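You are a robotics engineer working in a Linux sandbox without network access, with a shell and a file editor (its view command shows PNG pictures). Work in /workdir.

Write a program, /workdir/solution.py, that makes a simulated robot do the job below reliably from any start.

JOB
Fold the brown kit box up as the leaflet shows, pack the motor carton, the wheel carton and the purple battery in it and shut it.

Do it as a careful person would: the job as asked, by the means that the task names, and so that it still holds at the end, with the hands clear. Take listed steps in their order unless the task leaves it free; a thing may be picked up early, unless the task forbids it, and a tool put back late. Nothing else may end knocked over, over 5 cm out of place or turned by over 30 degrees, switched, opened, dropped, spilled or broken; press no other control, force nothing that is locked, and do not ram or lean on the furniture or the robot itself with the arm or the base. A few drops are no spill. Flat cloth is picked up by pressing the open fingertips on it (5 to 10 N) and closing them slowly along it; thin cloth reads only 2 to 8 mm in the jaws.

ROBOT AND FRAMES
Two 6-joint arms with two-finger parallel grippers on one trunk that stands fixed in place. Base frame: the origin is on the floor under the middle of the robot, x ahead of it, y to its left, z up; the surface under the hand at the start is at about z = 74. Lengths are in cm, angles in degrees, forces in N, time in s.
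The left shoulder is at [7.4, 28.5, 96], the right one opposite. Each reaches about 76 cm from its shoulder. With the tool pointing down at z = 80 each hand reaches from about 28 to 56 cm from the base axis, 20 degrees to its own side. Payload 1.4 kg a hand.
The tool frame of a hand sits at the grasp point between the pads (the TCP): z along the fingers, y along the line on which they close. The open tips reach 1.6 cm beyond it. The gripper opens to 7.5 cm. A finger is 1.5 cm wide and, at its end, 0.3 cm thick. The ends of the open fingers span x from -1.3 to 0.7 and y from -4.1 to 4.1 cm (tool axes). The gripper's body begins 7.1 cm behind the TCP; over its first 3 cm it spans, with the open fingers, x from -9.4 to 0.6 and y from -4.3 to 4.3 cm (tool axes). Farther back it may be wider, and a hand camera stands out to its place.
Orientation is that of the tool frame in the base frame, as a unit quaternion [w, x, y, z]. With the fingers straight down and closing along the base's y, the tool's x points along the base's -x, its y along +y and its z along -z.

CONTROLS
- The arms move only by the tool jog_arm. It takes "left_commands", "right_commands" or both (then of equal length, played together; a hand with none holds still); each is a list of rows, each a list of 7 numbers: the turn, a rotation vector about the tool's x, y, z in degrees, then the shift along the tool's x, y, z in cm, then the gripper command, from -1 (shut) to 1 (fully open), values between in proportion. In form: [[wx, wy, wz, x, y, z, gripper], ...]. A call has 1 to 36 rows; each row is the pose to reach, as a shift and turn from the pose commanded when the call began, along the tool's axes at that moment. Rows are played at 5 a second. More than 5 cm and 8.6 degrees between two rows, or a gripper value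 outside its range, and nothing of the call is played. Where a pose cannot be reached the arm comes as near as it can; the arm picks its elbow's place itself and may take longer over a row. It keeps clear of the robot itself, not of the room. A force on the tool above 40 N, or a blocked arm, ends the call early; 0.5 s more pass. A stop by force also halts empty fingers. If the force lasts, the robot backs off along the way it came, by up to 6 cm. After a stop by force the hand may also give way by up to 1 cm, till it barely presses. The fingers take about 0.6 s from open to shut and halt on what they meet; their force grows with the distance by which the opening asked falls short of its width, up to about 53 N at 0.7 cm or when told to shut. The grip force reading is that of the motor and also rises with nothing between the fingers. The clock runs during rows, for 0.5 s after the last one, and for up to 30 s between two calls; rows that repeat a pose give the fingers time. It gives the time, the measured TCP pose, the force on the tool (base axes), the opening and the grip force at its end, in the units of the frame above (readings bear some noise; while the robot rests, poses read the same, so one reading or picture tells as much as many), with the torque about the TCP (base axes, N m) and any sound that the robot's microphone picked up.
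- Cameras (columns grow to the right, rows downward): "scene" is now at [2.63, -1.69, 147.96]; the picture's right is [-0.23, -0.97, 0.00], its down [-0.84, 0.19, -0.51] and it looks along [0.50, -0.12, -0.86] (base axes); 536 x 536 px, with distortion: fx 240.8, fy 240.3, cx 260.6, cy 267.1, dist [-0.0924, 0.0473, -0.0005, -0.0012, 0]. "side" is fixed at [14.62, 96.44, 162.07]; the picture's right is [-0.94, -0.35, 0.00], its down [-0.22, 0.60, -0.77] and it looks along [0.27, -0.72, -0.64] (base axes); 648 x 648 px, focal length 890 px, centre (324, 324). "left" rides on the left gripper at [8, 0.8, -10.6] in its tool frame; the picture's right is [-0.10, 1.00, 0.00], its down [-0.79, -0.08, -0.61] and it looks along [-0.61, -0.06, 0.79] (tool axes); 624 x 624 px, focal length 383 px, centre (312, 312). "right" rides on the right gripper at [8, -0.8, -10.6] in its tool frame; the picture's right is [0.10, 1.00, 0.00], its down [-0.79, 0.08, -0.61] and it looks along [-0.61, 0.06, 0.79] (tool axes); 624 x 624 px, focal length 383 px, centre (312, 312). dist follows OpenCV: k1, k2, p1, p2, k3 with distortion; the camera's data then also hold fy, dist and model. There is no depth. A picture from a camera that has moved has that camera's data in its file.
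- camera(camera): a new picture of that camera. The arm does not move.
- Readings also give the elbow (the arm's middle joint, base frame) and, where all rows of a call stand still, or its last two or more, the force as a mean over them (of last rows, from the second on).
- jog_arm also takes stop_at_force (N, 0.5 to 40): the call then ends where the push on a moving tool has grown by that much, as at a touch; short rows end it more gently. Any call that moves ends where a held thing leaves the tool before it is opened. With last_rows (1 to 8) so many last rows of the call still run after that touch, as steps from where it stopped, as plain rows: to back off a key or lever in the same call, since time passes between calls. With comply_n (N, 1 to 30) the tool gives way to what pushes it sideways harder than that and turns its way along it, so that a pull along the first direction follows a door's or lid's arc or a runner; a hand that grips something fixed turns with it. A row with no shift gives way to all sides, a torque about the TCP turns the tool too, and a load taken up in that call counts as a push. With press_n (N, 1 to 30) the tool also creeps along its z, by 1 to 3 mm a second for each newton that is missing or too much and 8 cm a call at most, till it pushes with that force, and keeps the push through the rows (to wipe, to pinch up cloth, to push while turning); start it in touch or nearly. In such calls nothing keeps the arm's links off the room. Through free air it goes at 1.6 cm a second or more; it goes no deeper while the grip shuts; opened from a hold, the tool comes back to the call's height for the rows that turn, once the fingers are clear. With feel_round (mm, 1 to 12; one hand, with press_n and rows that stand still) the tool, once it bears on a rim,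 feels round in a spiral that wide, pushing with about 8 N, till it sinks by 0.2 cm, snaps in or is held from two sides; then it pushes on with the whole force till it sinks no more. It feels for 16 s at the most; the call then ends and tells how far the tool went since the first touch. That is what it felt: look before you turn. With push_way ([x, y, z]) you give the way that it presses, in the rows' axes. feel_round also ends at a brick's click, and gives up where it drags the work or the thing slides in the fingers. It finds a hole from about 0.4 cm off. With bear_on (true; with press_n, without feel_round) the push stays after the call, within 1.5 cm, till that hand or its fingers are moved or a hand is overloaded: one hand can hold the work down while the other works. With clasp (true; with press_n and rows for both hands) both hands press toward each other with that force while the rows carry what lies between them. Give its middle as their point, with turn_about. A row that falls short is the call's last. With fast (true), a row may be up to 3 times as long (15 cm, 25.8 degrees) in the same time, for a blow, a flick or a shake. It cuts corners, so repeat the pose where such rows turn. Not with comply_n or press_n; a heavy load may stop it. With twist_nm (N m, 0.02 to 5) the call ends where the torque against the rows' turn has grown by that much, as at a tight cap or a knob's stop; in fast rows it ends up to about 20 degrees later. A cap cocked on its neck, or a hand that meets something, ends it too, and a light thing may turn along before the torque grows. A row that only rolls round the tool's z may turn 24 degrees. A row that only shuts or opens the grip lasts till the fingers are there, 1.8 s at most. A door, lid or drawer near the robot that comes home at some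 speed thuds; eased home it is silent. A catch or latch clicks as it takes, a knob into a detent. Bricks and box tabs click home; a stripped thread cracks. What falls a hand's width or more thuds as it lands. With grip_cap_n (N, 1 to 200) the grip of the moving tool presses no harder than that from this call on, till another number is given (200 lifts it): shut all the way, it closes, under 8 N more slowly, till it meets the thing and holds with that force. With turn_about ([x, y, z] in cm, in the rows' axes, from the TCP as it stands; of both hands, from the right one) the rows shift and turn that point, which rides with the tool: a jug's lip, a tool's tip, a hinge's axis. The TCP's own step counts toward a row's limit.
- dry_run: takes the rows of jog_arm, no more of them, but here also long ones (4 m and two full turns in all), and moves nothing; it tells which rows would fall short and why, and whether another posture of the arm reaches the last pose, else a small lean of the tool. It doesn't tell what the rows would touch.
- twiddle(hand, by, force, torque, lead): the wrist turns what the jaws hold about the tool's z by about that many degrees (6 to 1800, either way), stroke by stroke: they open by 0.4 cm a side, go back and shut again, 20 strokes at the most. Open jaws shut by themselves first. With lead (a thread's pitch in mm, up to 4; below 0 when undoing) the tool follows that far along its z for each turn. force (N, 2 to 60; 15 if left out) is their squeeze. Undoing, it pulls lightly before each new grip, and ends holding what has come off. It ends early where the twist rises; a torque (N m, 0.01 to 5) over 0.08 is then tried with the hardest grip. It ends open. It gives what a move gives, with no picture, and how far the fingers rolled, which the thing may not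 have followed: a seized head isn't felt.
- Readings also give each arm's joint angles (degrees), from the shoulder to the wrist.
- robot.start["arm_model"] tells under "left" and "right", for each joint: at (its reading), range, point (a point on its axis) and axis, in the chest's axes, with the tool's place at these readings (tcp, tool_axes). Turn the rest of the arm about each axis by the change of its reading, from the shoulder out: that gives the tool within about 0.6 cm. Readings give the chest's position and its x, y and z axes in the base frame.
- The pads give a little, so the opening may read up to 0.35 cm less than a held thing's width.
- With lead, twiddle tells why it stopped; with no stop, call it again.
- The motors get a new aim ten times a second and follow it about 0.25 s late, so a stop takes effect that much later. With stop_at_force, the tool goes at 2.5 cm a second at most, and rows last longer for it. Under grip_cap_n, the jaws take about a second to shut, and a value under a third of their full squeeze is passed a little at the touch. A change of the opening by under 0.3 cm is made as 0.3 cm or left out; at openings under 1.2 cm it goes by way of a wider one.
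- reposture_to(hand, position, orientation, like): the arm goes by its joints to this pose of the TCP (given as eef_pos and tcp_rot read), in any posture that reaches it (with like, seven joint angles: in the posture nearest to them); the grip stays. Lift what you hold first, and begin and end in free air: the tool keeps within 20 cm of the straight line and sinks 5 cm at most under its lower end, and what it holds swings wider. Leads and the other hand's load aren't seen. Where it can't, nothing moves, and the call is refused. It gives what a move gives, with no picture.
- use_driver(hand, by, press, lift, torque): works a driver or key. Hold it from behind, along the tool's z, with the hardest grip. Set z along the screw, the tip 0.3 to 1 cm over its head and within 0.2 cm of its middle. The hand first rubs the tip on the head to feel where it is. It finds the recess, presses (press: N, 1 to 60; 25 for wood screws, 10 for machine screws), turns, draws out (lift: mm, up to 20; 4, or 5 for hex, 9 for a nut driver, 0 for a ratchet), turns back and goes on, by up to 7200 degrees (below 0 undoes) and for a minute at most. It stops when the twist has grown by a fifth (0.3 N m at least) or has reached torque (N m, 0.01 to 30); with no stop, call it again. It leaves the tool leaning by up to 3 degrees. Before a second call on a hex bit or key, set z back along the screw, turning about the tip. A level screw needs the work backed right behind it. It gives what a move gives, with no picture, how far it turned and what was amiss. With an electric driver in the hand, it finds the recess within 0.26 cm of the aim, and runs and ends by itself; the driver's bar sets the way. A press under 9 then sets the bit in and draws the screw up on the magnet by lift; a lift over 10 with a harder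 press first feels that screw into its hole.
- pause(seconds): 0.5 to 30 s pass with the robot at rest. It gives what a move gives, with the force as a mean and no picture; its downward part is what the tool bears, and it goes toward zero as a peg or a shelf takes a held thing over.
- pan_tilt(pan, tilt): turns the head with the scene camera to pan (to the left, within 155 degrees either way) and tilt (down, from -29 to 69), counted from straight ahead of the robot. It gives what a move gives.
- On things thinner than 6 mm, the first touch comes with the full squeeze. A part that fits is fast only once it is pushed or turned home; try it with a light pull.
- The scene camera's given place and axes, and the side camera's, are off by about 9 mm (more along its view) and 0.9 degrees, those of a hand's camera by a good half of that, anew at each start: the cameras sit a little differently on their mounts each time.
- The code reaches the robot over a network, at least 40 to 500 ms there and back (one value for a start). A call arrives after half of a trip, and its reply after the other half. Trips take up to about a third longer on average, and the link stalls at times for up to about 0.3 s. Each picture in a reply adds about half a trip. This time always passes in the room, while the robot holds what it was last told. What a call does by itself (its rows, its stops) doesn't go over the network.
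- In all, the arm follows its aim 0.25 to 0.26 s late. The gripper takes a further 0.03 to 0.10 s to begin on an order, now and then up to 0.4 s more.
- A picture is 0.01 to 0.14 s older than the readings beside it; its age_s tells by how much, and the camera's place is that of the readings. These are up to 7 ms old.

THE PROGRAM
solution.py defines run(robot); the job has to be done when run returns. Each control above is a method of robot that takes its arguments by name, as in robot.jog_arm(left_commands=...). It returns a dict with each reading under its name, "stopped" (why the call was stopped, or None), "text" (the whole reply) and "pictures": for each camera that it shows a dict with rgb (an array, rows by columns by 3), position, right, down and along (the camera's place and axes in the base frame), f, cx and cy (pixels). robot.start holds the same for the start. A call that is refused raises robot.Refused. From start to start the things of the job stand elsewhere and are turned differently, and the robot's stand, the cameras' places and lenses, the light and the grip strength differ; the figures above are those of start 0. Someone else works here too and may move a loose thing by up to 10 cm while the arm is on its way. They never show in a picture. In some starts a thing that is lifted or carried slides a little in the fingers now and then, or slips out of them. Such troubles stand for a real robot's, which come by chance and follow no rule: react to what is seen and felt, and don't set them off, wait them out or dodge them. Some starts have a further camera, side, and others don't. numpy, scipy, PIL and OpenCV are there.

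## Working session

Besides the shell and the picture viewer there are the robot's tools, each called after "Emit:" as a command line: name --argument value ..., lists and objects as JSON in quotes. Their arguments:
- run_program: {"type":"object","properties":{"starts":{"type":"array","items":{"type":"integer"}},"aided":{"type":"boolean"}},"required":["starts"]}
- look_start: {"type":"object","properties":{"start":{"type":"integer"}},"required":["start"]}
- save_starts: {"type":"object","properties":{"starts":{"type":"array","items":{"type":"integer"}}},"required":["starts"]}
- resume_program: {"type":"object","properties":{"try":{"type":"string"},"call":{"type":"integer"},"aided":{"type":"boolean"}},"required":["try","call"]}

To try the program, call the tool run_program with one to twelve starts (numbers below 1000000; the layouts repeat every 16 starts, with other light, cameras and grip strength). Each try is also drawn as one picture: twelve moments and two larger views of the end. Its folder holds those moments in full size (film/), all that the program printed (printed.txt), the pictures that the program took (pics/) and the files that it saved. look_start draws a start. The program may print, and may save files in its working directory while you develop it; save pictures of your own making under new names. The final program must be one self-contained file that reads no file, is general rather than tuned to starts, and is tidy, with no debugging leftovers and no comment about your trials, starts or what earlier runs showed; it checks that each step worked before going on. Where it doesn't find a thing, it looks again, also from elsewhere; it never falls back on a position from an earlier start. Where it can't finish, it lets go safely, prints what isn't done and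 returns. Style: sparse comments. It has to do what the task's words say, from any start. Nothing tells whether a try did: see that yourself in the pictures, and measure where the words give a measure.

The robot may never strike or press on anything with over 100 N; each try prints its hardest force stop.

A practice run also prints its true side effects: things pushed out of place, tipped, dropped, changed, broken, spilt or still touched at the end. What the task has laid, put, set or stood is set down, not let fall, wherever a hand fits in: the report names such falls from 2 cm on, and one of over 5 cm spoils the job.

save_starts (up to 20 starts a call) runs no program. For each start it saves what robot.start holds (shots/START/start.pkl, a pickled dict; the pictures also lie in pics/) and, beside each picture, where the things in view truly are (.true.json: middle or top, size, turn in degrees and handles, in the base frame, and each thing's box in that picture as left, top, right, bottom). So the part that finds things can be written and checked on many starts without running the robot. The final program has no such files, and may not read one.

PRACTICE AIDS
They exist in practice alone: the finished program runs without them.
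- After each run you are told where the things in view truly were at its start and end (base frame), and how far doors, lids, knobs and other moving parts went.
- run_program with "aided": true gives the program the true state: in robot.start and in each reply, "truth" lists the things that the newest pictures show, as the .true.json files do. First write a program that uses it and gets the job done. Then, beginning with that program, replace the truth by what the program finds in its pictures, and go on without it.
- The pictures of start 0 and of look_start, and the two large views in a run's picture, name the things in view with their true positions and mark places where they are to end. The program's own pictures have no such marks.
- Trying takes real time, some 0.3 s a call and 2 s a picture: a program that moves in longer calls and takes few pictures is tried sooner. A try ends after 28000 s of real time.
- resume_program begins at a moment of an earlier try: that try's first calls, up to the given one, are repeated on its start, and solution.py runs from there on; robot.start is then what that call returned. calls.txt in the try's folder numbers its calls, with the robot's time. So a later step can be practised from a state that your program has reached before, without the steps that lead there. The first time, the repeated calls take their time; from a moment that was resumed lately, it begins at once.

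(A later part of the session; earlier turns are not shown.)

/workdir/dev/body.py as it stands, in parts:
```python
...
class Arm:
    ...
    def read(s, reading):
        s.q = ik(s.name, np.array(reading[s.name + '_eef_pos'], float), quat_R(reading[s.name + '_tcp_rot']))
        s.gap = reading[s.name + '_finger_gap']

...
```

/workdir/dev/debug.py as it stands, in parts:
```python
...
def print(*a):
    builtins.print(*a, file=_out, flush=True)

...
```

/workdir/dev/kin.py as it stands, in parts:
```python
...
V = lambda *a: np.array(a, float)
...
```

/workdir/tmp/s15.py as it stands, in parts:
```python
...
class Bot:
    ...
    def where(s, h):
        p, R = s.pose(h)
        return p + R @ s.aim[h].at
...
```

```bash
cd /workdir && cat dev/see.py dev/sight.py
```

```text
class View:
    """A picture with its camera; R holds the camera's right, down and along as columns."""
    def __init__(s, pic):
        s.rgb = pic['rgb']
        s.p, s.R = np.array(pic['position'], float), np.array([pic['right'], pic['down'], pic['along']], float).T
        s.K = np.array([[pic['f'], 0, pic['cx']], [0, pic.get('fy', pic['f']), pic['cy']], [0, 0, 1]], float)
        if 'dist' in pic:
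            s.rgb = cv2.undistort(s.rgb, s.K, np.array(pic['dist'], float))
        c = cv2.GaussianBlur(s.rgb.astype(np.float32), (0, 0), 0.6)
        s.grey = np.log(c[..., :2].mean(2) + 10)
        s.free = np.ones(s.grey.shape, np.uint8)

    def project(s, P, pose=None):
        p, R = pose or (s.p, s.R)
        q = (P - p) @ R
        return q[..., :2] / np.maximum(q[..., 2:], 1e-3) * s.K.diagonal()[:2] + s.K[:2, 2]

    def ground(s, uv, z):
        d = np.concatenate([(uv - s.K[:2, 2]) / s.K.diagonal()[:2], np.ones_like(uv[..., :1])], -1) @ s.R.T
        return s.p + d * (z - s.p[2]) / d[..., 2:]

    def sample(s, image, uv):
        flat = uv.reshape(len(uv), -1, 2).astype(np.float32)
        return cv2.remap(image, flat, None, cv2.INTER_LINEAR, borderMode=cv2.BORDER_CONSTANT).reshape(uv.shape[:-1])


def placed(angles):
    F = frames(angles)
    R = np.array([F[n][0] for n in NAMES])[SITE_PANEL]
    t = np.array([F[n][1] for n in NAMES])[SITE_PANEL]
    return F, R, np.einsum('nij,nj->ni', R, SITE_AT) + t


class Edges:
    """How well the picture shows each piece of edge, at offsets across its expected place."""
    def __init__(s, view, pose, angles, reach, which=None):
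        eye = pose[0]
        F, R, P = placed(angles)
        half, up = np.einsum('nij,nj->ni', R, SITE_HALF), R[:, :, 2]
        out = np.cross(half, up)
        out /= np.linalg.norm(out, axis=1, keepdims=True)
        look = eye - P
        face = np.sign((look * up).sum(1))
        crease = SITE_CHILD >= 0
        bend = np.array([angles.get(n, 0.0) for n in NAMES])[SITE_CHILD] * crease
        shows = ~crease & ((look * out).sum(1) > 0)
        s.lift = np.where(shows, 0, face * CARD / 2)[:, None] * up
        s.lift -= (crease * face * CARD / 2 * np.tan(np.radians(np.clip(bend, 0, 100)) / 2))[:, None] * out
        P = P + s.lift
        uv = view.project(P, pose)
        along = (view.project(P + half, pose) - view.project(P - half, pose)) / 2
        length = np.linalg.norm(along, axis=1)
        normal = along[:, ::-1] * [-1, 1] / (length[:, None] + 1e-6)
        across = lambda d: abs(((view.project(P + d, pose) - uv) * normal).sum(1))
        width = np.where(crease, across(0.3 * out), shows * across(CARD / 2 * up))
        ok = (((P - eye) @ pose[1][:, 2]) > 4) & (length > 1.5) & (view.sample(view.free, uv) > 0)
        ok &= ~crease | (abs((look * up).sum(1)) > 0.15 * np.linalg.norm(look, axis=1))
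        if which is not None:
            ok &= which
        ok[ok] = ~hidden(F, eye, P[ok])
        s.view, s.ids = view, np.flatnonzero(ok)
        s.uv, s.normal, s.lift = uv[ok], normal[ok], s.lift[ok]
        s.offsets = np.arange(-reach, reach + 0.1, 0.5)
        if not ok.any():
            s.odds = np.zeros((0, len(s.offsets)))
            return
        pad = 16
        steps = np.arange(-reach - pad / 2, reach + pad / 2 + 0.1, 0.5)
        grid = (s.uv[:, None, None] + steps[:, None, None] * s.normal[:, None, None]
                + np.linspace(-0.85, 0.85, 9)[:, None] * along[ok][:, None, None])
        grey, seen = view.sample(view.grey, grid).mean(2), view.sample(view.free, grid).min(2) > 0
        rows, mid = np.arange(len(grey))[:, None], np.arange(len(s.offsets)) + pad
        at = lambda k: grey[rows, mid + k]
        flank = np.clip(np.round(2 * width[ok] + 3), 4, pad).astype(int)[:, None]
        core = np.clip(np.round(width[ok]), 1, 4).astype(int)[:, None]
        line = np.minimum(at(flank), at(-flank)) - (at(core) + at(0) + at(-core)) / 3
        step = abs(at(2) + at(3) - at(-2) - at(-3) - 0.3 * (at(8) - at(-8))) / 2
        flat = (crease & (bend < 20))[ok, None]
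        sure = (shows & (width > 0.6))[ok, None]
        strength = np.where(flat, line / 0.018, np.where(sure, np.maximum(line / 0.05, np.minimum(step / 0.04, 0.8)),
                                                         np.maximum(line / 0.05, step / 0.025)))
        strength = np.maximum(strength, 0)
        odds = 0.05 + strength ** 2 / (1 + strength ** 2) * (1 + 0.15 * np.minimum(strength, 6))
        valid = seen[rows, mid] & seen[rows, mid + flank] & seen[rows, mid - flank]
        s.odds = np.where(valid, odds, 0.2)

    def shift(s, pose, P):
        return ((s.view.project(P[s.ids] + s.lift, pose) - s.uv) * s.normal).sum(1)

    def match(s, shift, sigma):
        """The likely offset of each piece near the given one, and its weight."""
        near = np.exp(-0.5 * ((s.offsets - shift[:, None]) / sigma) ** 2)
        w = near * s.odds ** 2
        total = w.sum(1) + 1e-9
        level = total / (near.sum(1) + 1e-9)
        return (w * s.offsets).sum(1) / total, level / (level + 0.1)

    def score(s, shift):
        k = np.clip(np.round((shift - s.offsets[0]) * 2), 0, len(s.offsets) - 1).astype(int)
        return np.log(s.odds[np.arange(len(k)), k] / 0.2)


def refine(views, state, x0, spread, sigmas=(6, 4, 3, 2, 1.5, 1), which=None):
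    """Fits x to the edges in the views; state(x) gives each camera's pose in the box's frame, and the angles."""
    x = np.array(x0, float)
    for sigma in sigmas:
        poses, angles = state(x)
        edges = [Edges(v, p, angles, np.ceil(3 * sigma + 2), which) for v, p in zip(views, poses)]

        def shifts(x):
            poses, angles = state(x)
            P = placed(angles)[2]
            return [e.shift(p, P) for e, p in zip(edges, poses)]
        zero = np.concatenate(shifts(x))
        J = np.array([np.concatenate(shifts(x + 0.01 * d)) - zero for d in np.eye(len(x))]).T / 0.01
        cuts, dx = np.cumsum([len(e.ids) for e in edges])[:-1], np.zeros(len(x))
        for _ in range(8):
            now = np.split(J @ dx, cuts)
            aim, w = map(np.concatenate, zip(*[e.match(d, sigma) for e, d in zip(edges, now)]))
            w = w / (1.0 + 0.3 * sigma ** 2)
            info = J.T @ (J * w[:, None])
            new = np.linalg.solve(info + np.diag(spread ** -2.0), J.T @ (w * aim) + (x0 - x) / spread ** 2)
            dx += 1.5 * (new - dx)
        x += dx
    scores = [e.score(d) for e, d in zip(edges, np.split(J @ dx, cuts))]
    return x, info, edges, scores


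def cardish(view):
    """Leaves out of the view what is not coloured like card or wood."""
    c = cv2.GaussianBlur(view.rgb.astype(np.float32), (0, 0), 1.5)
    warm = (c[..., 0] - c[..., 2]) / (c[..., 0] + 8)
    other = cv2.morphologyEx((warm < 0.3).astype(np.uint8), cv2.MORPH_OPEN, np.ones((7, 7)))
    view.free = 1 - cv2.dilate(other, np.ones((7, 7)))
    return view


def search(view, middle, reach, yaws, scale, count=4):
    """The likeliest places (x, y, yaw) of the flat blank within reach of middle."""
    n = cv2.getOptimalDFTSize(int(2 * (reach + 36) * scale))
    axis = (np.arange(n) - n // 2) / scale
    P = np.stack([*np.meshgrid(middle[0] + axis, middle[1] + axis), np.full((n, n), middle[2] + CARD)], -1)
    uv = view.project(P)
    seen = cv2.erode(view.sample(view.free, uv) * ((P - view.p) @ view.R[:, 2] > 3), np.ones((5, 5)))
    g = cv2.GaussianBlur(view.sample(cv2.GaussianBlur(view.grey, (0, 0), 0.1 + scale / 4), uv), (0, 0), 0.3 * scale)
    xx, yy, xy = (cv2.Sobel(g, -1, *d, ksize=3) for d in ((2, 0), (0, 2), (1, 1)))
    lines = (xx - yy + 2j * xy) * (xx + yy > 0) * seen
    lines /= abs(lines) + 4 * np.median(abs(lines[lines != 0])) if lines.any() else 1
    spectrum = fft2(lines.astype(np.complex64))
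    at = np.concatenate([SITE_AT + t * SITE_HALF for t in (-0.75, -0.25, 0.25, 0.75)]) @ [1, 1j, 0]
    way = np.tile(SITE_HALF @ [1, 1j, 0], 4)
    near = abs(axis) <= reach
    found = []
    for yaw in yaws:
        turn = np.exp(1j * np.radians(yaw))
        q, pattern = at * turn * scale, np.zeros((n, n), np.complex64)
        np.add.at(pattern, (np.round(q.imag).astype(int), np.round(q.real).astype(int)), -(way * turn) ** 2 / abs(way))
        fit = ifft2(spectrum * fft2(pattern).conj()).real[near][:, near]
        i, j = np.unravel_index(fit.argmax(), fit.shape)
        found.append((fit[i, j], middle[0] + axis[near][j], middle[1] + axis[near][i], yaw))
    best = []
    for _, *x in sorted(found, reverse=True):
        if all((abs(np.subtract(x, b)) > (2, 2, 3)).any() for b in best):
            best.append(np.array(x))
    return best[:count]


PARKED = {h: Aim((27, 42 * SIDE[h], 98), DOWN, OPEN) for h in HANDS}


class Box:
    """Where the box is believed to stand, and how far each panel is folded."""
    def __init__(s, x, y, yaw):
        s.angles = {n: 0.0 for n in NAMES[1:]}
        s.move(x, y, yaw)

    def move(s, x, y, yaw):
        s.place = V(x, y, yaw)
        s.o, s.R = V(x, y, TABLE), rot(Z, yaw)

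    def at(s, *uvw):
        return s.o + s.R @ np.ravel(uvw)

    def local(s, p):
        return (p - s.o) @ s.R


def fit_blank(view, guesses, spread, sigmas):
    """The camera's pose over the flat blank: score, pose, and the information on shifts and turns about a point ahead of it."""
    best = None
    ahead = view.R[:, 2] * 15
    for x, y, yaw in guesses:
        B = rot(Z, yaw)
        pivot, arm, R = B.T @ (view.p + ahead - (x, y, TABLE)), -B.T @ ahead, B.T @ view.R
        state = lambda d: ([(pivot + d[:3] + turned(d[3:]) @ arm, turned(d[3:]) @ R)], {})
        d, info, _, (score,) = refine([view], state, np.zeros(6), spread, sigmas)
        if best is None or score.sum() > best[0].sum():
            best = score, state(d)[0][0], info
    return best if len(best[0]) > 50 and best[0].mean() > 0.85 else None


def find_blank(body):
    for pan, tilt in ((None, None), (10, 55), (-10, 62), (25, 62)):
        if pan is not None:
            body.call('pan_tilt', pan=pan, tilt=tilt)
        view = body.view('scene')
        guesses = search(view, V(42, 8, TABLE), 26, np.arange(-180, 180, 2), 3)
        fit = fit_blank(view, guesses, V(3, 3, 1, 0.7, 0.7, 3), (2, 1.5, 1, 1))
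        if fit:
            p, R = fit[1]
            yaw = rotvec(view.R @ R.T)[2]
            aside = rot(Z, yaw) @ (p - R[:, 2] * p[2] / R[2, 2])
            return Box(*(view.ground(view.K[:2, 2], TABLE) - aside)[:2], yaw)
    raise Trouble('the flat box was not found')


def fingertips(views):
    """The ends of the open fingers in the picture and on the tool; they are dark in every view."""
    red = np.max([cv2.GaussianBlur(v.rgb[..., 0].astype(np.float32), (0, 0), 0.5) for v in views], 0)
    ends, found = np.array([(0.5, s * (OPEN / 2 + 0.15), 1.55) for s in (-1, 1)]), []
    for corner in views[0].project(ends, views[0].eye).astype(int) - 40:
        w = cv2.resize(red[corner[1]:corner[1] + 90, corner[0]:corner[0] + 80], None, fx=4, fy=4, interpolation=cv2.INTER_CUBIC)
        dark = w < (np.percentile(w[200:], 5) + np.median(w[:200])) / 2
        labels = cv2.connectedComponents(cv2.morphologyEx(dark.astype(np.uint8), cv2.MORPH_OPEN, np.ones((9, 9))))[1]
        ys, xs = np.nonzero(labels == np.bincount(labels[-1], minlength=2)[1:].argmax() + 1)
        if not len(ys):
            raise Trouble('a fingertip does not show in its camera')
        found.append(corner + V(xs[ys < ys.min() + 16].mean() + 0.5, ys.min()) / 4 - 0.5)
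    return np.array(found), ends


def survey_poses(arm, box, count):
    """Poses over the blank that differ widely in their joints, the first looking straight down."""
    poses = []
    for v, out, across, roll in itertools.product((-6, 8), (0.1, 0.5, 0.9), (-0.5, 0, 0.5), (-90, -45, 0, 45, 90)):
        target = box.at(0, v, 0)
        radial = unit(target - (6, 30 * SIDE[arm.name], TABLE))
        R = tool(radial * out + np.cross(Z, radial) * across - Z, rot(Z, roll) @ -radial)
        aim = Aim(target - R[:, 2] * 11 / math.sqrt(-R[2, 2]) - R[:, 0] * 2, R, OPEN)
        parts = aim.p + np.array([(8, 0, -12), (-9, 0, -12), (0, 0, -20)]) @ R.T
        if arm.room(aim) > 10 and parts[:, 0].min() > 24 and parts[:, 2].min() > TABLE + 10 and parts[:, 0].max() < box.o[0] + 14:
            poses.append((aim, arm.joints(aim), (R @ V(-0.3, 0, 0.95))[2]))
    if len(poses) < count:
        raise Trouble(f'the box is out of the {arm.name} hand\'s reach')
    chosen = [min(poses, key=lambda p: p[2])]
    while len(chosen) < count:
        chosen.append(max(poses, key=lambda p: min(np.linalg.norm((p[1] - c[1]) * (2, 2, 2, 1, 1, 0.6)) for c in chosen)))
    return [c[0] for c in chosen]


def adjust(body, box, rough, sightings, tips):
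    """Fits the joints' errors, the cameras' mounts and the blank's place to all that was seen."""
    def misses(x):
        B, out = rot(Z, x[2]), [(x[:3] - rough) / body.doubt]
        for h, errors in zip(HANDS, x[3:].reshape(2, 12)):
            out.append(errors / np.repeat([3.5, 0.5, 0.5], [6, 3, 3]))
            for view, (p, R), weight in sightings[h]:
                P, C = view.arm.camera(view.q, view.eye, errors[:6], errors[6:])
                P, C = B.T @ (P - (*x[:2], TABLE)), B.T @ C
                out.append(weight @ np.r_[P + 15 * C[:, 2] - p - 15 * R[:, 2], rotvec(C @ R.T)])
            if h in tips:
                view, pixels, ends = tips[h]
                out.append((view.project(ends, (view.eye[0] + errors[6:9], turned(errors[9:]) @ view.eye[1])) - pixels).ravel())
        return np.concatenate(out)
    x = np.concatenate([box.place] + [np.r_[a.offset, a.mount] for a in body.arm.values()])
    x = least_squares(misses, x, loss='soft_l1', f_scale=2.0, x_scale='jac', max_nfev=30).x
    box.move(*x[:3])
    for arm, errors in zip(body.arm.values(), x[3:].reshape(2, 12)):
        arm.offset, arm.mount = errors[:6], errors[6:]
        arm.aim = Aim(*fk(arm.name, arm.sent - arm.way * arm.slack + arm.sag + arm.offset), arm.aim.gap, at=np.zeros(3)).on(TIP)
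    return misses(x)


def calibrate(body, box):
    rough, sightings, tips = box.place, {h: [] for h in HANDS}, {}
    for h, arm in body.arm.items():
        views = []
        for aim in survey_poses(arm, box, 10):
            body.swing(**{h: aim})
            view = body.view(h)
            views.append(view)
            fit = fit_blank(view, [box.place], V(1, 1, 1, 2, 2, 2), (6, 4, 3, 2, 1.5, 1)) if sightings[h] else None
            fit = fit or fit_blank(view, search(view, box.o, 7, box.place[2] + np.arange(-12, 13, 1.5), 4), V(3, 3, 3, 6, 6, 3), (10, 8, 6, 4, 3, 2, 1.5, 1, 1))
            if fit:
                noise = np.linalg.inv(fit[2] + 1e-3 * np.eye(6)) + np.diag(np.repeat([0.12, 0.3], 3) ** 2)
                sightings[h].append((view, fit[1], np.linalg.cholesky(np.linalg.inv(noise)).T))
                if len(sightings[h]) >= 6:
                    tips[h] = (view, *fingertips(views))
                m = adjust(body, box, rough, sightings, tips)
                print(h, len(fit[0]), round(fit[0].mean(), 2), 'rms', np.sqrt((m ** 2).mean()).round(2), arm.offset.round(1), arm.mount.round(2), box.place.round(2))  #DEV
            else: print(h, 'missed')  #DEV
            if h in tips:
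                break
        else:
            raise Trouble(f'the {h} camera did not make out the flat box')
        body.swing(**{h: PARKED[h]})
```

```bash
cd /workdir && cat dev/e24.py dev/e25.py dev/e22.py dev/mock.py dev/lib.py show.sh
```

```text
class Crease:
    def __init__(s, box, name, at, length):
        parent, hinge, _ = PANELS[name]
        R, t = frames(box.angles)[parent]
        n = V(*hinge[2:], 0)
        s.o = box.at(R @ (V(hinge[0], hinge[1], CARD / 2) + abs(np.cross(n, Z)) * at) + t)
        s.n, s.up, s.L, s.name = box.R @ R @ n, box.R @ R @ Z, length, name
        s.t = np.cross(s.n, s.up)

    def at(s, out, up):
        return s.o + s.n * out + s.up * up


def fork(body, box, hand, c, lean, cam, cap=8, P=14, stages=(3, 10, 20, 30, 45), pic=False):
    arm = body.arm[hand]
    R0 = tool(c.t * (lean @ c.t) - c.up, c.t * (cam @ c.t))
    o = np.sign(R0[:, 1] @ c.n)
    x = 0.6 * np.clip(-(R0[:, 0] @ c.up) * 10, -1, 1)
    def I(inner, up, f, g, F=0, share=0, gap=None):
        R = rot(c.t, f) @ R0
        return Aim(c.at(-inner + share * g * np.cos(np.radians(f)), CARD / 2 + up + share * g * np.sin(np.radians(f))), R, g if gap is None else gap, -c.up * F, V(x, o * g * (share - 0.5), 1.6))
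    st = lambda t: state(body, box, t, hand)
    inner = 7.5 - 0.6 - c.L
    body.swing(**{hand: I(inner, 5, -4, 7.5)})
    body.go(**{hand: [I(inner, 1.5, -4, 7.5), I(inner, 0, -4, 7.5), I(inner, 0, -4, 7.5, P, 0.35)]}, step=0.7, hold=1, grip_cap_n=11)
    body.go(**{hand: I(inner, 0, -4, 6.9, P, 0.3, gap=0)}, hold=4, grip_cap_n=11)
    inner = max(arm.gap, 5.8) - c.L
    def G(f):
        k = np.radians(f + 2.5)
        return inner * np.cos(k) + np.sqrt(max(c.L ** 2 - (inner * np.sin(k)) ** 2, 0))
    log = []
    body.view(hand)
    for f in list(np.arange(-2, 4, 2.0)) + list(np.arange(4, 20, 0.7)):
        body.play({hand: [I(inner, 0, f, G(f), P, 0, gap=0)]}, grip_cap_n=cap)
        a = D.T[c.name]['now'] + (D.T['inner wall']['now'] if c.name == 'wall top' else 0)
        fr = np.degrees(np.arcsin(o * arm.pose()[1][:, 1] @ c.up))
        log.append(f"{fr:.1f}:{a:.1f}/{arm.gap:.2f}/{D.last[hand + '_gripper_force']:.0f}")
        body.view(hand)
        if a < 3 and f >= 4 and type(body.robot).__name__ != 'Mock': break
    print(c.name, cap, ' '.join(log))
    body.go(**{hand: [I(inner, 0, f, 7.5, 10), I(inner, 0, 0, 7.5, 8), I(inner, 7, 0, 7.5)]}, hold=1, grip_cap_n=200); st('released')


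def exp(body, box):
    body.view('side'); true_box(box)
    fork(body, box, 'left', Crease(box, 'right side', 1, 4.8), V(0, -0.3, 0), Y, cap=10, stages=0)
exec_src = None
class Crease:
    def __init__(s, box, name, at, length):
        parent, hinge, _ = PANELS[name]
        R, t = frames(box.angles)[parent]
        n = V(*hinge[2:], 0)
        s.o = box.at(R @ (V(hinge[0], hinge[1], CARD / 2) + abs(np.cross(n, Z)) * at) + t)
        s.n, s.up, s.L, s.name = box.R @ R @ n, box.R @ R @ Z, length, name
        s.t = np.cross(s.n, s.up)

    def at(s, out, up):
        return s.o + s.n * out + s.up * up


def edge(c, R, gap):
    pts = np.array([(x, y, 1.6) for x in (-0.6, 0.6) for y in ((-0.3, 0.3) if gap == 0 else np.sign(R[:, 1] @ c.n) * (gap / 2 + V(0, 0.3)))])
    low, lead = (pts @ R.T @ c.up).min(), (pts @ R.T @ c.n).min()
    at = pts.mean(0); at = at + R.T @ (c.up * (low - R @ at @ c.up) + c.n * (lead - R @ at @ c.n))
    def S(a, N=0, T=0, out=0, up=0, down=0):
        co, si = np.cos(np.radians(a)), np.sin(np.radians(a))
        return Aim(c.at(c.L * co + 0.15 * si + out, c.L * si - 0.15 * co + up), R, gap, c.n * (-N * co - T * si) + c.up * (-N * si + T * co - down), at)
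    return S


def exp(body, box):
    body.view('side'); true_box(box)
    H = lambda F=0, N=0, up=0: Aim(box.at(4, 0, 0.3 + up), box.R @ tool(V(0.0, -0.6, -1), Y), 0, box.R @ V(-N, 0, -F))
    G = {'pad': (tool(V(0.07, 0, -1), -Y), 7.5), 'back7': (tool(V(0.12, 0, -1), -Y), 0), 'back0': (tool(V(0, 0, -1), -Y), 0), 'back30': (tool(V(0.58, 0, -1), -Y), 0),
         'back-12': (tool(V(-0.2, 0, -1), -Y), 0), '+x0': (tool(V(0, 0, -1), V(.85, -.5, 0)), 0), '+x-12': (tool(V(-0.2, 0, -1), V(.85, -.5, 0)), 0), '-x0': (tool(V(0, 0, -1), -X), 0)}
    body.swing(left=H(up=4))
    for name, (R, gap) in G.items():
        for N in (4, 9):
            true_box(box)
            S = edge(Crease(box, 'left side', 0, 4.8), box.R @ R, gap)
            log = []
            try:
                body.swing(right=S(0, out=0.6, up=3))
                body.go(left=[H(), H(14), H(14, N / 2)], right=[S(0, out=0.6), S(0, out=0.6, down=2), S(0, N=N + 1, down=2)], step=0.7, hold=1)
                for a in (3, 6, 9, 12):
                    body.go(right=S(a, N=N, T=a / 12), rows=2); log.append(round(D.T['left side']['now'], 1))
                    if a > 3 and log[-1] < 1.5 and type(body.robot).__name__ != 'Mock': break
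                body.go(left=[H(14), H(0), H(up=1)], right=[S(a), S(a, out=1), S(0, out=1, up=3)])
            except Trouble as e:
                log.append(str(e)[:60])
                body.settle('right', Aim(box.at(-15, 0, 5), body.arm['right'].aim.R)); body.settle('left', H(up=3))
            print(name, N, log, 'rest', D.T['left side']['now'])
class Crease:
    def __init__(s, box, name, at, length):
        parent, hinge, _ = PANELS[name]
        R, t = frames(box.angles)[parent]
        n = V(*hinge[2:], 0)
        s.o = box.at(R @ (V(hinge[0], hinge[1], CARD / 2) + abs(np.cross(n, Z)) * at) + t)
        s.n, s.up, s.L, s.name = box.R @ R @ n, box.R @ R @ Z, length, name
        s.t = np.cross(s.n, s.up)

    def at(s, out, up):
        return s.o + s.n * out + s.up * up


def fork(body, box, hand, c, lean, cam, P=14, inward=4, top=40, rate=3, pic=False):
    arm = body.arm[hand]
    R0 = tool(c.t * (lean @ c.t) - c.up, c.t * (cam @ c.t))
    o = np.sign(R0[:, 1] @ c.n)
    x = 0.6 * np.clip(-(R0[:, 0] @ c.up) * 10, -1, 1)
    def I(inner, up, f, g, F=0, share=0, gap=None, side=0):
        R = rot(c.t, f) @ R0
        return Aim(c.at(-inner + share * g * np.cos(np.radians(f)), CARD / 2 + up + share * g * np.sin(np.radians(f))), R, g if gap is None else gap, -c.up * F - c.n * side, V(x, o * g * (share - 0.5), 1.6))
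    st = lambda t: state(body, box, t, hand)
    inner = 7.5 - 0.6 - c.L
    body.swing(**{hand: I(inner, 5, -4, 7.5)})
    body.go(**{hand: [I(inner, 1.5, -4, 7.5), I(inner, 0, -4, 7.5), I(inner, 0, -4, 7.5, P, 0.2, side=inward)]}, step=0.7, hold=1)
    body.go(**{hand: I(inner, 0, -4, 6.8, P, 0.2, 0, inward)}, hold=4, grip_cap_n=9); st('closed')
    inner = max(arm.gap, 5.5) + 0.35 - c.L
    def G(f, inner):
        k = np.radians(f + 2.5)
        return inner * np.cos(k) + np.sqrt(max(c.L ** 2 - (inner * np.sin(k)) ** 2, 0))
    path = []
    for k, f in enumerate(np.arange(-2, top, rate)):
        i = max(inner - 0.3 * (k + 1), 0)
        path.append(I(i, 0, f, G(f, i), P, 0, G(f, i) - 0.45, inward))
    body.play({hand: path[:4]}, grip_cap_n=200); st('part')
    body.play({hand: path[4:8]}); st('part')
    body.play({hand: path[8:]}); st('top')
    body.call('pause', seconds=2)
    if pic: body.view(hand)
    body.go(**{hand: [I(0, 0, f, c.L + 1.5, 8), I(0, 4, f, 7.5), I(0, 7, 0, 7.5)]}, hold=1); st('released')


def exp(body, box):
    body.view('side'); true_box(box)
    fork(body, box, 'left', Crease(box, 'right side', 1, 4.8), V(0, -0.3, 0), Y)
    true_box(box)
    fork(body, box, 'left', Crease(box, 'right lid wing', 23, 3.95), V(0, -0.3, 0), Y)
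    true_box(box)
    fork(body, box, 'left', Crease(box, 'lid flap', 0, 3.95), V(0.1, 0, 0), -X)
    true_box(box)
    fork(body, box, 'left', Crease(box, 'wall top', 0, 5.15), V(0.1, 0, 0), -X)
    body.view('side')
import sys, json, glob, os, runpy, pickle
sys.path.insert(0,'/workdir/dev')
from kin import *
class Mock:
    body=None
    class Refused(Exception): pass
    def __init__(s, n):
        s.start=pickle.load(open(f'/workdir/shots/{n}/start.pkl','rb'))
        T={}
        for f in glob.glob(f'/workdir/shots/{n}/pics/*.true.json'):
            for t in json.load(open(f))['things']: T[t['name']]=t
        if len(sys.argv)>4: T['brown kit box']['centre'][:2]=map(float,sys.argv[2:4]); T['brown kit box']['yaw']=float(sys.argv[4])
        s.start['truth']=list(T.values()); s.trace=[]
        s.cur=dict(s.start,text='clock: 0'); s.P={h:(np.array(s.start[h+'_eef_pos']),quat_R(s.start[h+'_tcp_rot'])) for h in HANDS}
    def resume(s, body, T):
        s.cur['truth']=list(T.values())
        for h,a in body.arm.items(): s.P[h]=fk(h,a.sent); s.put(h,*fk(h,a.q))
    def put(s,h,p,R): s.cur[h+'_eef_pos']=list(p); s.cur[h+'_tcp_rot']=R_quat(R)
    def reposture_to(s,hand,position,orientation):
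        s.P[hand]=np.array(position),quat_R(orientation); s.put(hand,*s.P[hand]); return dict(s.cur)
    def jog_arm(s, left_commands=None, right_commands=None, **kw):
        part=sys._getframe(3).f_locals['part']; hands=sys._getframe(3).f_locals['hands']; body=sys._getframe(3).f_locals['s']
        for row in part: s.trace.append({h:(dict(vars(row[hands.index(h)][2])) if h in hands else dict(vars(body.arm[h].aim))) for h in HANDS})
        for h,rows in (('left',left_commands),('right',right_commands)):
            if rows is None: continue
            assert 1<=len(rows)<=36
            p0,R0=s.P[h]; pp,Rp=p0,R0
            for row in rows:
                R=R0@turned(row[:3]); p=p0+R0@row[3:6]
                k=3 if kw.get('fast') else 1
                assert np.linalg.norm(p-pp)<=5*k and np.linalg.norm(rotvec(R.T@Rp))<=8.6*k, ('row too long',np.linalg.norm(p-pp),np.linalg.norm(rotvec(R.T@Rp)))
                pp,Rp=p,R
            s.P[h]=(p,R); s.put(h,*fk(h,body.arm[h].joints(part[-1][hands.index(h)][2]))); s.cur[h+'_finger_gap']=(rows[-1][6]+1)*3.75
        s.cur['clock']+=len(part)*0.2+0.7
        return dict(s.cur)
    def camera(s,camera): return dict(pictures={camera:s.start['pictures'].get(camera,s.start['pictures']['scene'])},truth=s.cur['truth'])
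    def pause(s,seconds): return s.cur
    def pan_tilt(s,**k): return s.cur
if __name__=='__main__':
    os.chdir('/workdir/tmp')
    m=Mock(int(sys.argv[1])); runpy.run_path('/workdir/solution.py')['run'](m); pickle.dump(m.trace,open('trace.pkl','wb'))
    bad=[l for l in open('out.txt') if 'FAILED' in l]
    print(bad or 'mock ok', round(m.cur['clock']))
import sys,pickle,json,glob,os,time
for _f in ('kin','model','see','body','sight'): exec(open(f'/workdir/dev/{_f}.py').read())
np.set_printoptions(suppress=True,linewidth=200,precision=2)
def draw(view,pose,angles,scores=None,edges=None,k=1):
    im=cv2.resize(view.rgb[...,::-1],None,fx=k,fy=k,interpolation=cv2.INTER_CUBIC).copy()
    e=Edges(view,pose,angles,2); sc=e.score(np.zeros(len(e.ids)))
    for p,s in zip(e.uv,sc): cv2.circle(im,(int((p[0]+.5)*k*8-4),int((p[1]+.5)*k*8-4)),10,(0,255,0) if s>0.3 else (0,0,255) if s<-0.3 else (0,255,255),-1,cv2.LINE_AA,3)
    return im
def grid(ims,cols,sz=None,out='/workdir/tmp/a.png'):
    ims=[cv2.resize(i,(sz,sz),interpolation=cv2.INTER_AREA) if sz else i for i in ims]
    while len(ims)%cols: ims.append(ims[0]*0)
    cv2.imwrite(out,np.vstack([np.hstack(ims[i:i+cols]) for i in range(0,len(ims),cols)]))
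def start(n): return pickle.load(open(f'/workdir/shots/{n}/start.pkl','rb'))
def truth(n):
    return {t['name'].replace('brown kit box ',''):t for f in glob.glob(f'/workdir/shots/{n}/pics/*.true.json') for t in json.load(open(f))['things']}
def truebox(T): t=T['brown kit box']; return Box(*t['centre'][:2],t['yaw'])
#!/bin/bash
# show.sh [cols] [size]: output and pictures of the newest run
R=${RUN:-$(ls -d runs/* | tail -1)}; echo $R; cat $R/out.txt 2>/dev/null | cut -c1-260; tail -5 $R/printed.txt | cut -c1-300
F=$(ls $R/pics/*.png | grep -v /000_); [ -n "$F" ] && python3 dev/mont.py tmp/a.png ${1:-4} ${2:-480} $F
```

View /workdir/start0/pics/000_side.png

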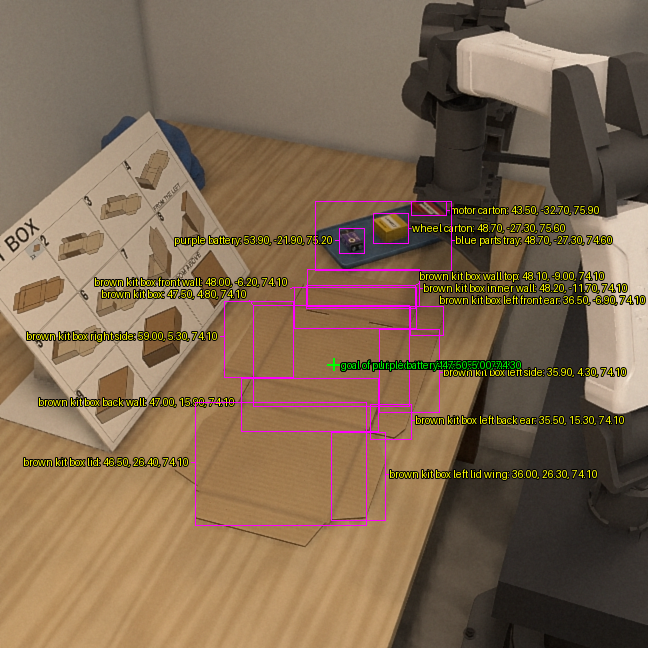

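```bash
cd /workdir && cat tmp/c1.py && cat > tmp/c2.py <<'E'
exec(open('/workdir/dev/lib.py').read())
two,one=pickle.load(open('/workdir/tmp/col.pkl','rb'))
print(two[0][0], two[0][2]); print([t[2] for t in two if t[2] is not None]); print([t[3] for t in one if t[3] is not None])
# spheres: (frame, centre, r0)
S=[('t',(0,0,0),2.0),('t',(-2,0,-4),4.5),('t',(-4.4,0,-9),6.5),('t',(-4.4,0,-15),5),('t',(7,0,-11),4),('t',(2,0,-11),3.5),
   ('4',(7.4,0,0),5),('4',(7.4,0,5),4.5),('4',(0,0,0),5.5),('4',(3.5,0,3),4.5),('f',.25,4.5),('f',.5,4.5),('f',.75,4.5),('f',0,6),('u',.5,5)]
def pts(fr,C):
    p,R,el,j4,w,R4=fr; out=[]
    for (k,c,_),d in zip(S,C):
        out.append(p+R@(V(*c)+d) if k=='t' else j4+R4@(V(*c)+d) if k=='4' else el+(j4-el)*c if k=='f' else el)
    return np.array(out)
def prep(F):
    # origin and axes per sphere
    O=np.array([pts(fr,np.zeros((len(S),3))) for fr in F]); A=np.array([[fr[1] if k=='t' else fr[5] if k=='4' else np.zeros((3,3)) for k,_,_ in S] for fr in F]); return O,A
L,Rr,y=[],[],[]
for g,F,k in two:
    n=len(F['left'])
    if k is None: idx=[(i,1) for i in range(0,n,2)]
    else: idx=[(i,1) for i in range(max(0,k-4),k)]+([(k,-1)] if k>=0 else [])
    for i,s in idx: L.append(F['left'][i]); Rr.append(F['right'][i]); y.append(s)
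y=np.array(y); OL,AL=prep(L); OR,AR=prep(Rr); print(len(y),(y<0).sum())
r0=np.array([s[2] for s in S])
def dist(x):
    r=x[:len(S)]; C=x[len(S):].reshape(-1,3)
    a=OL+np.einsum('nsij,sj->nsi',AL,C); b=OR+np.einsum('nsij,sj->nsi',AR,C*[1,-1,1])
    return (np.linalg.norm(a[:,:,None]-b[:,None],axis=3)-r[:,None]-r[None]).min((1,2))
x0=np.r_[r0,np.zeros(3*len(S))]
d=dist(x0); print('init wrong',(d*y<0).sum(), np.sort(d[y<0]).round(1))
keep=d<12; OL,AL,OR,AR,y=OL[keep],AL[keep],OR[keep],AR[keep],y[keep]
res=least_squares(lambda x: np.r_[np.maximum(0,0.3-dist(x)*y)*np.where(y<0,2,1),(x-x0)*0.25],x0,loss='soft_l1',max_nfev=60)
d=dist(res.x); print('wrong',(d*y<0).sum(), np.sort(d[y<0]).round(1)[-15:], np.sort(d[y>0]).round(1)[:15])
for s,r,c in zip(S,res.x[:len(S)],res.x[len(S):].reshape(-1,3)): print(s[0], (np.array(s[1])+c).round(1) if s[0] in 't4' else s[1], round(r,1))
E
python3 tmp/c2.py
```

```text
exec(open('/workdir/dev/lib.py').read())
import re
DD=pickle.load(open('/workdir/runs/030_start3/dry.pkl','rb'))
def first(text,h):
    m=re.search(h+r' hand would fall short: row (\d+)[^(]*\(row \d+: ([^;]*); short by ([\d.]+) cm',text)
    return (int(m[1])-1,m[2],float(m[3])) if m else None
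two=[];one=[]
for kind,g,paths,text in DD:
    f={h:first(text,h) for h in paths}
    ks=[v for v in f.values() if v]
    if kind=='two':
        if any('other' not in v[1] for v in ks): continue
        k=min([v[0] for v in ks]) if ks else None
        two.append((g,paths,k,[v[0] for v in ks]))
    else:
        (h,P),=paths.items()
        if ks and 'body' not in ks[0][1]: continue
        one.append((g,h,P,ks[0][0] if ks else None))
print(len(two),sum(t[2] is not None for t in two),len(one),sum(t[3] is not None for t in one))
import collections; print(collections.Counter(tuple(np.array(t[3])-t[2]) for t in two if t[2] is not None))
def frames_of(h,p,R):
    q=ik(h,p,R); p,R,(sh,el,j4,w,R4)=fk(h,q,True)
    return p,R,el,j4,w,R4
pickle.dump(([(g,{h:[frames_of(h,*x) for x in P[8:]] for h,P in paths.items()},None if k is None else k-8) for g,paths,k,_ in two],
             [(g,h,[frames_of(h,*x) for x in P[8:]],None if k is None else k-8) for g,h,P,k in one]),open('/workdir/tmp/col.pkl','wb'))
print([t[2] for t in two if t[2] is not None]); print([t[3] for t in one if t[3] is not None])
1.0 17
[17, 12, 18, 3, 5, 14, 14, 19, 7, 15, 14, 17, 12, 14, 19, 13, 18, 7, 9, 18, 13, 12, 14, 19, 9, 16, 4, 18, 9, 19, 14, 15, 10, 13, 4, 18, 13, 19, 15, 12, 13, 13, 18, 7, 8, 3, 18, 13, 19, 18, 15, 19, 10, 14, 14, 19, 7, 14, 17, 8, 13, 12, 11, 15, 10, 19, 16, 13, 8, 10, 10, 15, 19, 17, 13, 18]
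[17, 17, 16, 18, 9, -1, 8, 0, -1, 9, 14, -1, 18, 18, 18, 5, 15, 19, 13, 19, 15, 19, 4, 9, 3, 11, 8, 17, 19, 16, 13, 5, 2, 12, 5, 17, 19, 6, 13, 2, 15, 13, 7, 19, 5, 16, 11, 7, 19, 18, 16, 18, 18, 3, 17, 3, 15, -1, 16, 12, 14, 18, 6, 12, 11, 13, 8, 6, 15, 17, 18, 17, 11, 13, 2, 18, 9, 16, 14, 4, 9, -1, 3, 16, 13, 11]
2558 76
init wrong 299 [-8.2 -8.1 -6.5 -6.4 -6.  -5.7 -5.6 -5.6 -5.4 -5.3 -5.3 -5.3 -5.2 -4.8 -4.8 -4.7 -4.7 -4.6 -4.6 -4.5 -4.3 -4.3 -3.9 -3.2 -3.2 -3.  -2.8 -2.8 -2.5 -2.5 -2.5 -2.4 -2.3 -2.2 -2.2 -2.  -2.  -2.  -2.
 -1.9 -1.7 -1.7 -1.6 -1.6 -1.6 -1.6 -1.6 -1.5 -1.4 -1.4 -1.3 -1.3 -1.2 -1.2 -1.1 -1.  -0.9 -0.9 -0.9 -0.9 -0.8 -0.5 -0.3  0.2  0.3  0.4  0.4  0.6  0.8  1.2  1.2  1.2  1.5  1.7  2.   2.4]
wrong 127 [0.6 0.6 0.6 0.7 0.8 0.8 1.  1.3 1.6 1.6 1.6 1.8 2.3 2.5 2.8] [-3.5 -3.2 -2.9 -2.6 -2.1 -2.1 -2.1 -1.8 -1.8 -1.7 -1.6 -1.5 -1.5 -1.5 -1.3]
t [-1.7  1.9 -0.4] 0.8
t [-2.9 -5.1 -1.1] 1.3
t [-8.4 -2.8 -6. ] 1.9
t [ -4.7   1.4 -15.8] -0.4
t [  6.8  -0.7 -11.6] 1.7
t [  1.1  -0.6 -11.7] -1.5
4 [ 8.3 -3.5  2.1] 2.6
4 [ 5.3 -0.5  8.1] 3.1
4 [-6.5 -3.6 -0. ] 1.1
4 [4.4 0.3 2. ] 0.1
f 0.25 2.5
f 0.5 2.3
f 0.75 0.3
f 0 6.5
u 0.5 5.0
```

```bash
cd /workdir && cat dev/e20.py | head -60; python3 - <<'E'
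import pickle
DD=pickle.load(open('/workdir/runs/030_start3/dry.pkl','rb'))
n=0
for kind,g,paths,text in DD:
    if kind=='two' and 'other' in text:
        print(text[:700]); n+=1
        if n>2: break
E
```

```text
class Crease:
    def __init__(s, box, name, at, length):
        parent, hinge, _ = PANELS[name]
        R, t = frames(box.angles)[parent]
        n = V(*hinge[2:], 0)
        s.o = box.at(R @ (V(hinge[0], hinge[1], CARD / 2) + abs(np.cross(n, Z)) * at) + t)
        s.n, s.up, s.L, s.name = box.R @ R @ n, box.R @ R @ Z, length, name
        s.t = np.cross(s.n, s.up)

    def at(s, out, up):
        return s.o + s.n * out + s.up * up


def fork(body, box, hand, c, lean, cam, cap=8, P=14, stages=(3, 10, 20, 30, 45), pic=False):
    arm = body.arm[hand]
    R0 = tool(c.t * (lean @ c.t) - c.up, c.t * (cam @ c.t))
    o = np.sign(R0[:, 1] @ c.n)
    x = 0.6 * np.clip(-(R0[:, 0] @ c.up) * 10, -1, 1)
    def I(inner, up, f, g, F=0, share=0, gap=None):
        R = rot(c.t, f) @ R0
        return Aim(c.at(-inner + share * g * np.cos(np.radians(f)), CARD / 2 + up + share * g * np.sin(np.radians(f))), R, g if gap is None else gap, -c.up * F, V(x, o * g * (share - 0.5), 1.6))
    st = lambda t: state(body, box, t, hand)
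    inner = 7.5 - 0.6 - c.L
    body.swing(**{hand: I(inner, 5, -4, 7.5)})
    body.go(**{hand: [I(inner, 1.5, -4, 7.5), I(inner, 0, -4, 7.5), I(inner, 0, -4, 7.5, P, 0.35)]}, step=0.7, hold=1, grip_cap_n=min(cap + 3, 12)); st('down')
    body.go(**{hand: I(inner, 0, -4, 6.9, P, 0.3, gap=0)}, hold=4, grip_cap_n=min(cap + 3, 12)); st('closed')
    inner = max(arm.gap, 5.8) - c.L
    def G(f):
        k = np.radians(f + 2.5)
        return inner * np.cos(k) + np.sqrt(max(c.L ** 2 - (inner * np.sin(k)) ** 2, 0))
    top, n = stages
    if cap < 50:
        path = [I(inner, 0, f, G(f), P, 0, gap=0) for f in np.linspace(-4, top, n + 1)[1:]]
    else:
        path = [I(inner, 0, f, G(f), P, 0, gap=G(f) - 0.3 - 0.02 * (f + 4)) for f in np.linspace(-4, top, n + 1)[1:]]
    body.play({hand: path}, grip_cap_n=cap, **({'fast': True} if top / n > 8 else {})); st(f'f {top} g {G(top):.1f}')
    body.call('pause', seconds=1); st('held')
    if pic: body.view(hand)
    body.go(**{hand: [I(inner, 0, top, 7.5, 10), I(inner, 0, 0, 7.5, 8), I(inner, 7, 0, 7.5)]}, hold=1, grip_cap_n=200); st('released')


def exp(body, box):
    body.view('side'); true_box(box)
    fork(body, box, 'left', Crease(box, 'right side', 1, 4.8), V(0, -0.3, 0), Y, cap=10, stages=(30, 5))
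    true_box(box)
    fork(body, box, 'left', Crease(box, 'right lid wing', 23, 3.95), V(0, -0.3, 0), Y, cap=10, stages=(30, 2))
    true_box(box)
    fork(body, box, 'left', Crease(box, 'lid flap', 0, 3.95), V(0.1, 0, 0), -X, cap=200, stages=(30, 5))
    true_box(box)
    fork(body, box, 'left', Crease(box, 'wall top', 0, 5.15), V(0.1, 0, 0), -X, cap=200, stages=(30, 2))
    body.view('side')
left hand would fall short: row 26, 27, 28 (row 26: the arm would meet the other arm; short by 0.8 cm and 1.0 degrees; another posture of the arm reaches the last pose)
right hand would fall short: row 27, 28 (row 27: the arm would meet the other arm; short by 0.9 cm and 1.0 degrees; another posture of the arm reaches the last pose)
left hand would fall short: row 22, 23 (row 22: the arm would meet the other arm; short by 0.8 cm and 1.0 degrees; another posture of the arm reaches the last pose)
right hand would fall short: row 21, 22 (row 21: the arm would meet the other arm; short by 0.9 cm and 1.0 degrees; another posture of the arm reaches the last pose)
left hand would fall short: row 27, 28 (row 27: the arm would meet the other arm; short by 1.0 cm and 1.0 degrees; another posture of the arm reaches the last pose)
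right hand would fall short: row 27 (row 27: the arm would meet the other arm; short by 1.0 cm and 1.0 degrees; another posture of the arm reaches the last pose)
```

```bash
cd /workdir && grep -l dry_run dev/*.py; cat $(grep -l dry_run dev/e*.py | tail -1); python3 - <<'E'
import pickle
DD=pickle.load(open('/workdir/runs/030_start3/dry.pkl','rb'))
n=0
for kind,g,paths,text in DD:
    if kind=='two' and 'other' in text:
        print(g, text[:400].replace('hand would fall short','').replace('the arm would meet the other arm','').replace('another posture of the arm reaches the last pose','')); n+=1
        if n>14: break
E
```

```text
dev/e1.py
dev/e18.py
def exp(body, box):
    rng = np.random.default_rng(1)
    robot = body.robot
    def row(h, p, R, g):
        p0, R0 = fk(h, body.arm[h].sent)
        return [*rotvec(R0.T @ R).tolist(), *(R0.T @ (p - p0)).tolist(), g]
    def sample(h, lo, hi):
        while True:
            p = rng.uniform(lo, hi)
            z = unit(V(rng.uniform(-1, 1), rng.uniform(-1.5, 0.7) * SIDE[h], -rng.uniform(0.3, 1.2)))
            R = tool(z, rng.normal(size=3))
            if margin(h, p, R) > 5: return p, R
    def joint_path(h, q0, q1, n):
        return [fk(h, q0 + (q1 - q0) * t) for t in np.linspace(0, 1, n + 1)[1:]]
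    data = []
    t0 = time.time()
    for k in range(500):
        kind = 'one' if k % 5 < 2 else 'two'
        hs = [HANDS[k % 2]] if kind == 'one' else HANDS
        g = float(rng.choice([-1, 1]))
        paths = {}
        for h in hs:
            s = SIDE[h]
            if kind == 'one': p, R = sample(h, (17, 8 * s - 25, 72), (32, 8 * s + 25, 84))
            else: p, R = sample(h, (30, 8 + 2 * s - 7, 74), (50, 8 + 2 * s + 7, 86))
            q = ik(h, p, R)
            if kind == 'one':
                far = ik(h, p + V(9, 0, 6), R)
                if far is None or margin(h, p + V(9, 0, 6), R) < 3: far = ik(h, V(35, 20 * s, 90), DOWN)
            else: far = q - V(28, 0, 0, 0, 0, 0)
            paths[h] = joint_path(h, body.arm[h].sent, far, 8) + joint_path(h, far, q, 20)
        try:
            r = robot.dry_run(**{h + '_commands': [row(h, p, R, g) for p, R in P] for h, P in paths.items()})
            text = r['text']
        except robot.Refused as e:
            text = 'REFUSED ' + str(e)
        data.append((kind, g, paths, text))
        if k < 6: print(kind, text[:900])
    pickle.dump(data, open('dry.pkl', 'wb'))
    print(time.time() - t0)
1.0 left : row 26, 27, 28 (row 26: ; short by 0.8 cm and 1.0 degrees; )
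right : row 27, 28 (row 27: ; short by 0.9 cm and 1.0 degrees; )
-1.0 left : row 22, 23 (row 22: ; short by 0.8 cm and 1.0 degrees; )
right : row 21, 22 (row 21: ; short by 0.9 cm and 1.0 degrees; )
1.0 left : row 27, 28 (row 27: ; short by 1.0 cm and 1.0 degrees; )
right : row 27 (row 27: ; short by 1.0 cm and 1.0 degrees; )
-1.0 left : row 12, 13 (row 12: ; short by 1.1 cm and 1.0 degrees; )
right : row 12 (row 12: ; short by 1.0 cm and 1.0 degrees; )
-1.0 left : row 14, 15, 16 (row 14: ; short by 0.4 cm and 1.0 degrees; )
right : row 15, 16 (row 15: ; short by 1.1 cm and 1.0 degrees; )
-1.0 left : row 23, 24 (row 23: ; short by 0.4 cm and 1.0 degrees; )
right : row 24 (row 24: ; short by 0.7 cm and 1.0 degrees; )
1.0 left : row 23, 24, 25 (row 23: ; short by 0.4 cm and 1.0 degrees; )
right : row 24, 25 (row 24: ; short by 1.2 cm and 1.0 degrees; )
1.0 left : row 28 (row 28: ; short by 0.5 cm and 1.0 degrees; )
-1.0 left : row 16, 17, 18 (row 16: ; short by 0.9 cm and 1.0 degrees; )
right : row 17, 18 (row 17: ; short by 1.0 cm and 1.0 degrees; )
-1.0 left : row 24, 25 (row 24: ; short by 0.7 cm and 1.0 degrees; )
right : row 25 (row 25: ; short by 0.7 cm and 1.0 degrees; )
1.0 left : row 23, 24 (row 23: ; short by 1.3 cm and 2.0 degrees; )
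right : row 23 (row 23: ; short by 1.0 cm and 1.0 degrees; )
-1.0 left : row 27, 28 (row 27: ; short by 1.1 cm and 2.0 degrees; )
right : row 26, 27 (row 26: ; short by 1.0 cm and 1.0 degrees; )
1.0 left : row 21, 22 (row 21: ; short by 1.2 cm and 2.0 degrees; )
right : row 21 (row 21: ; short by 1.4 cm and 1.0 degrees; )
1.0 left : row 23, 24 (row 23: ; short by 1.0 cm and 1.0 degrees; )
right : row 23 (row 23: ; short by 0.8 cm and 1.0 degrees; )
-1.0 left : row 28 (row 28: ; short by 0.6 cm and 1.0 degrees; )
```

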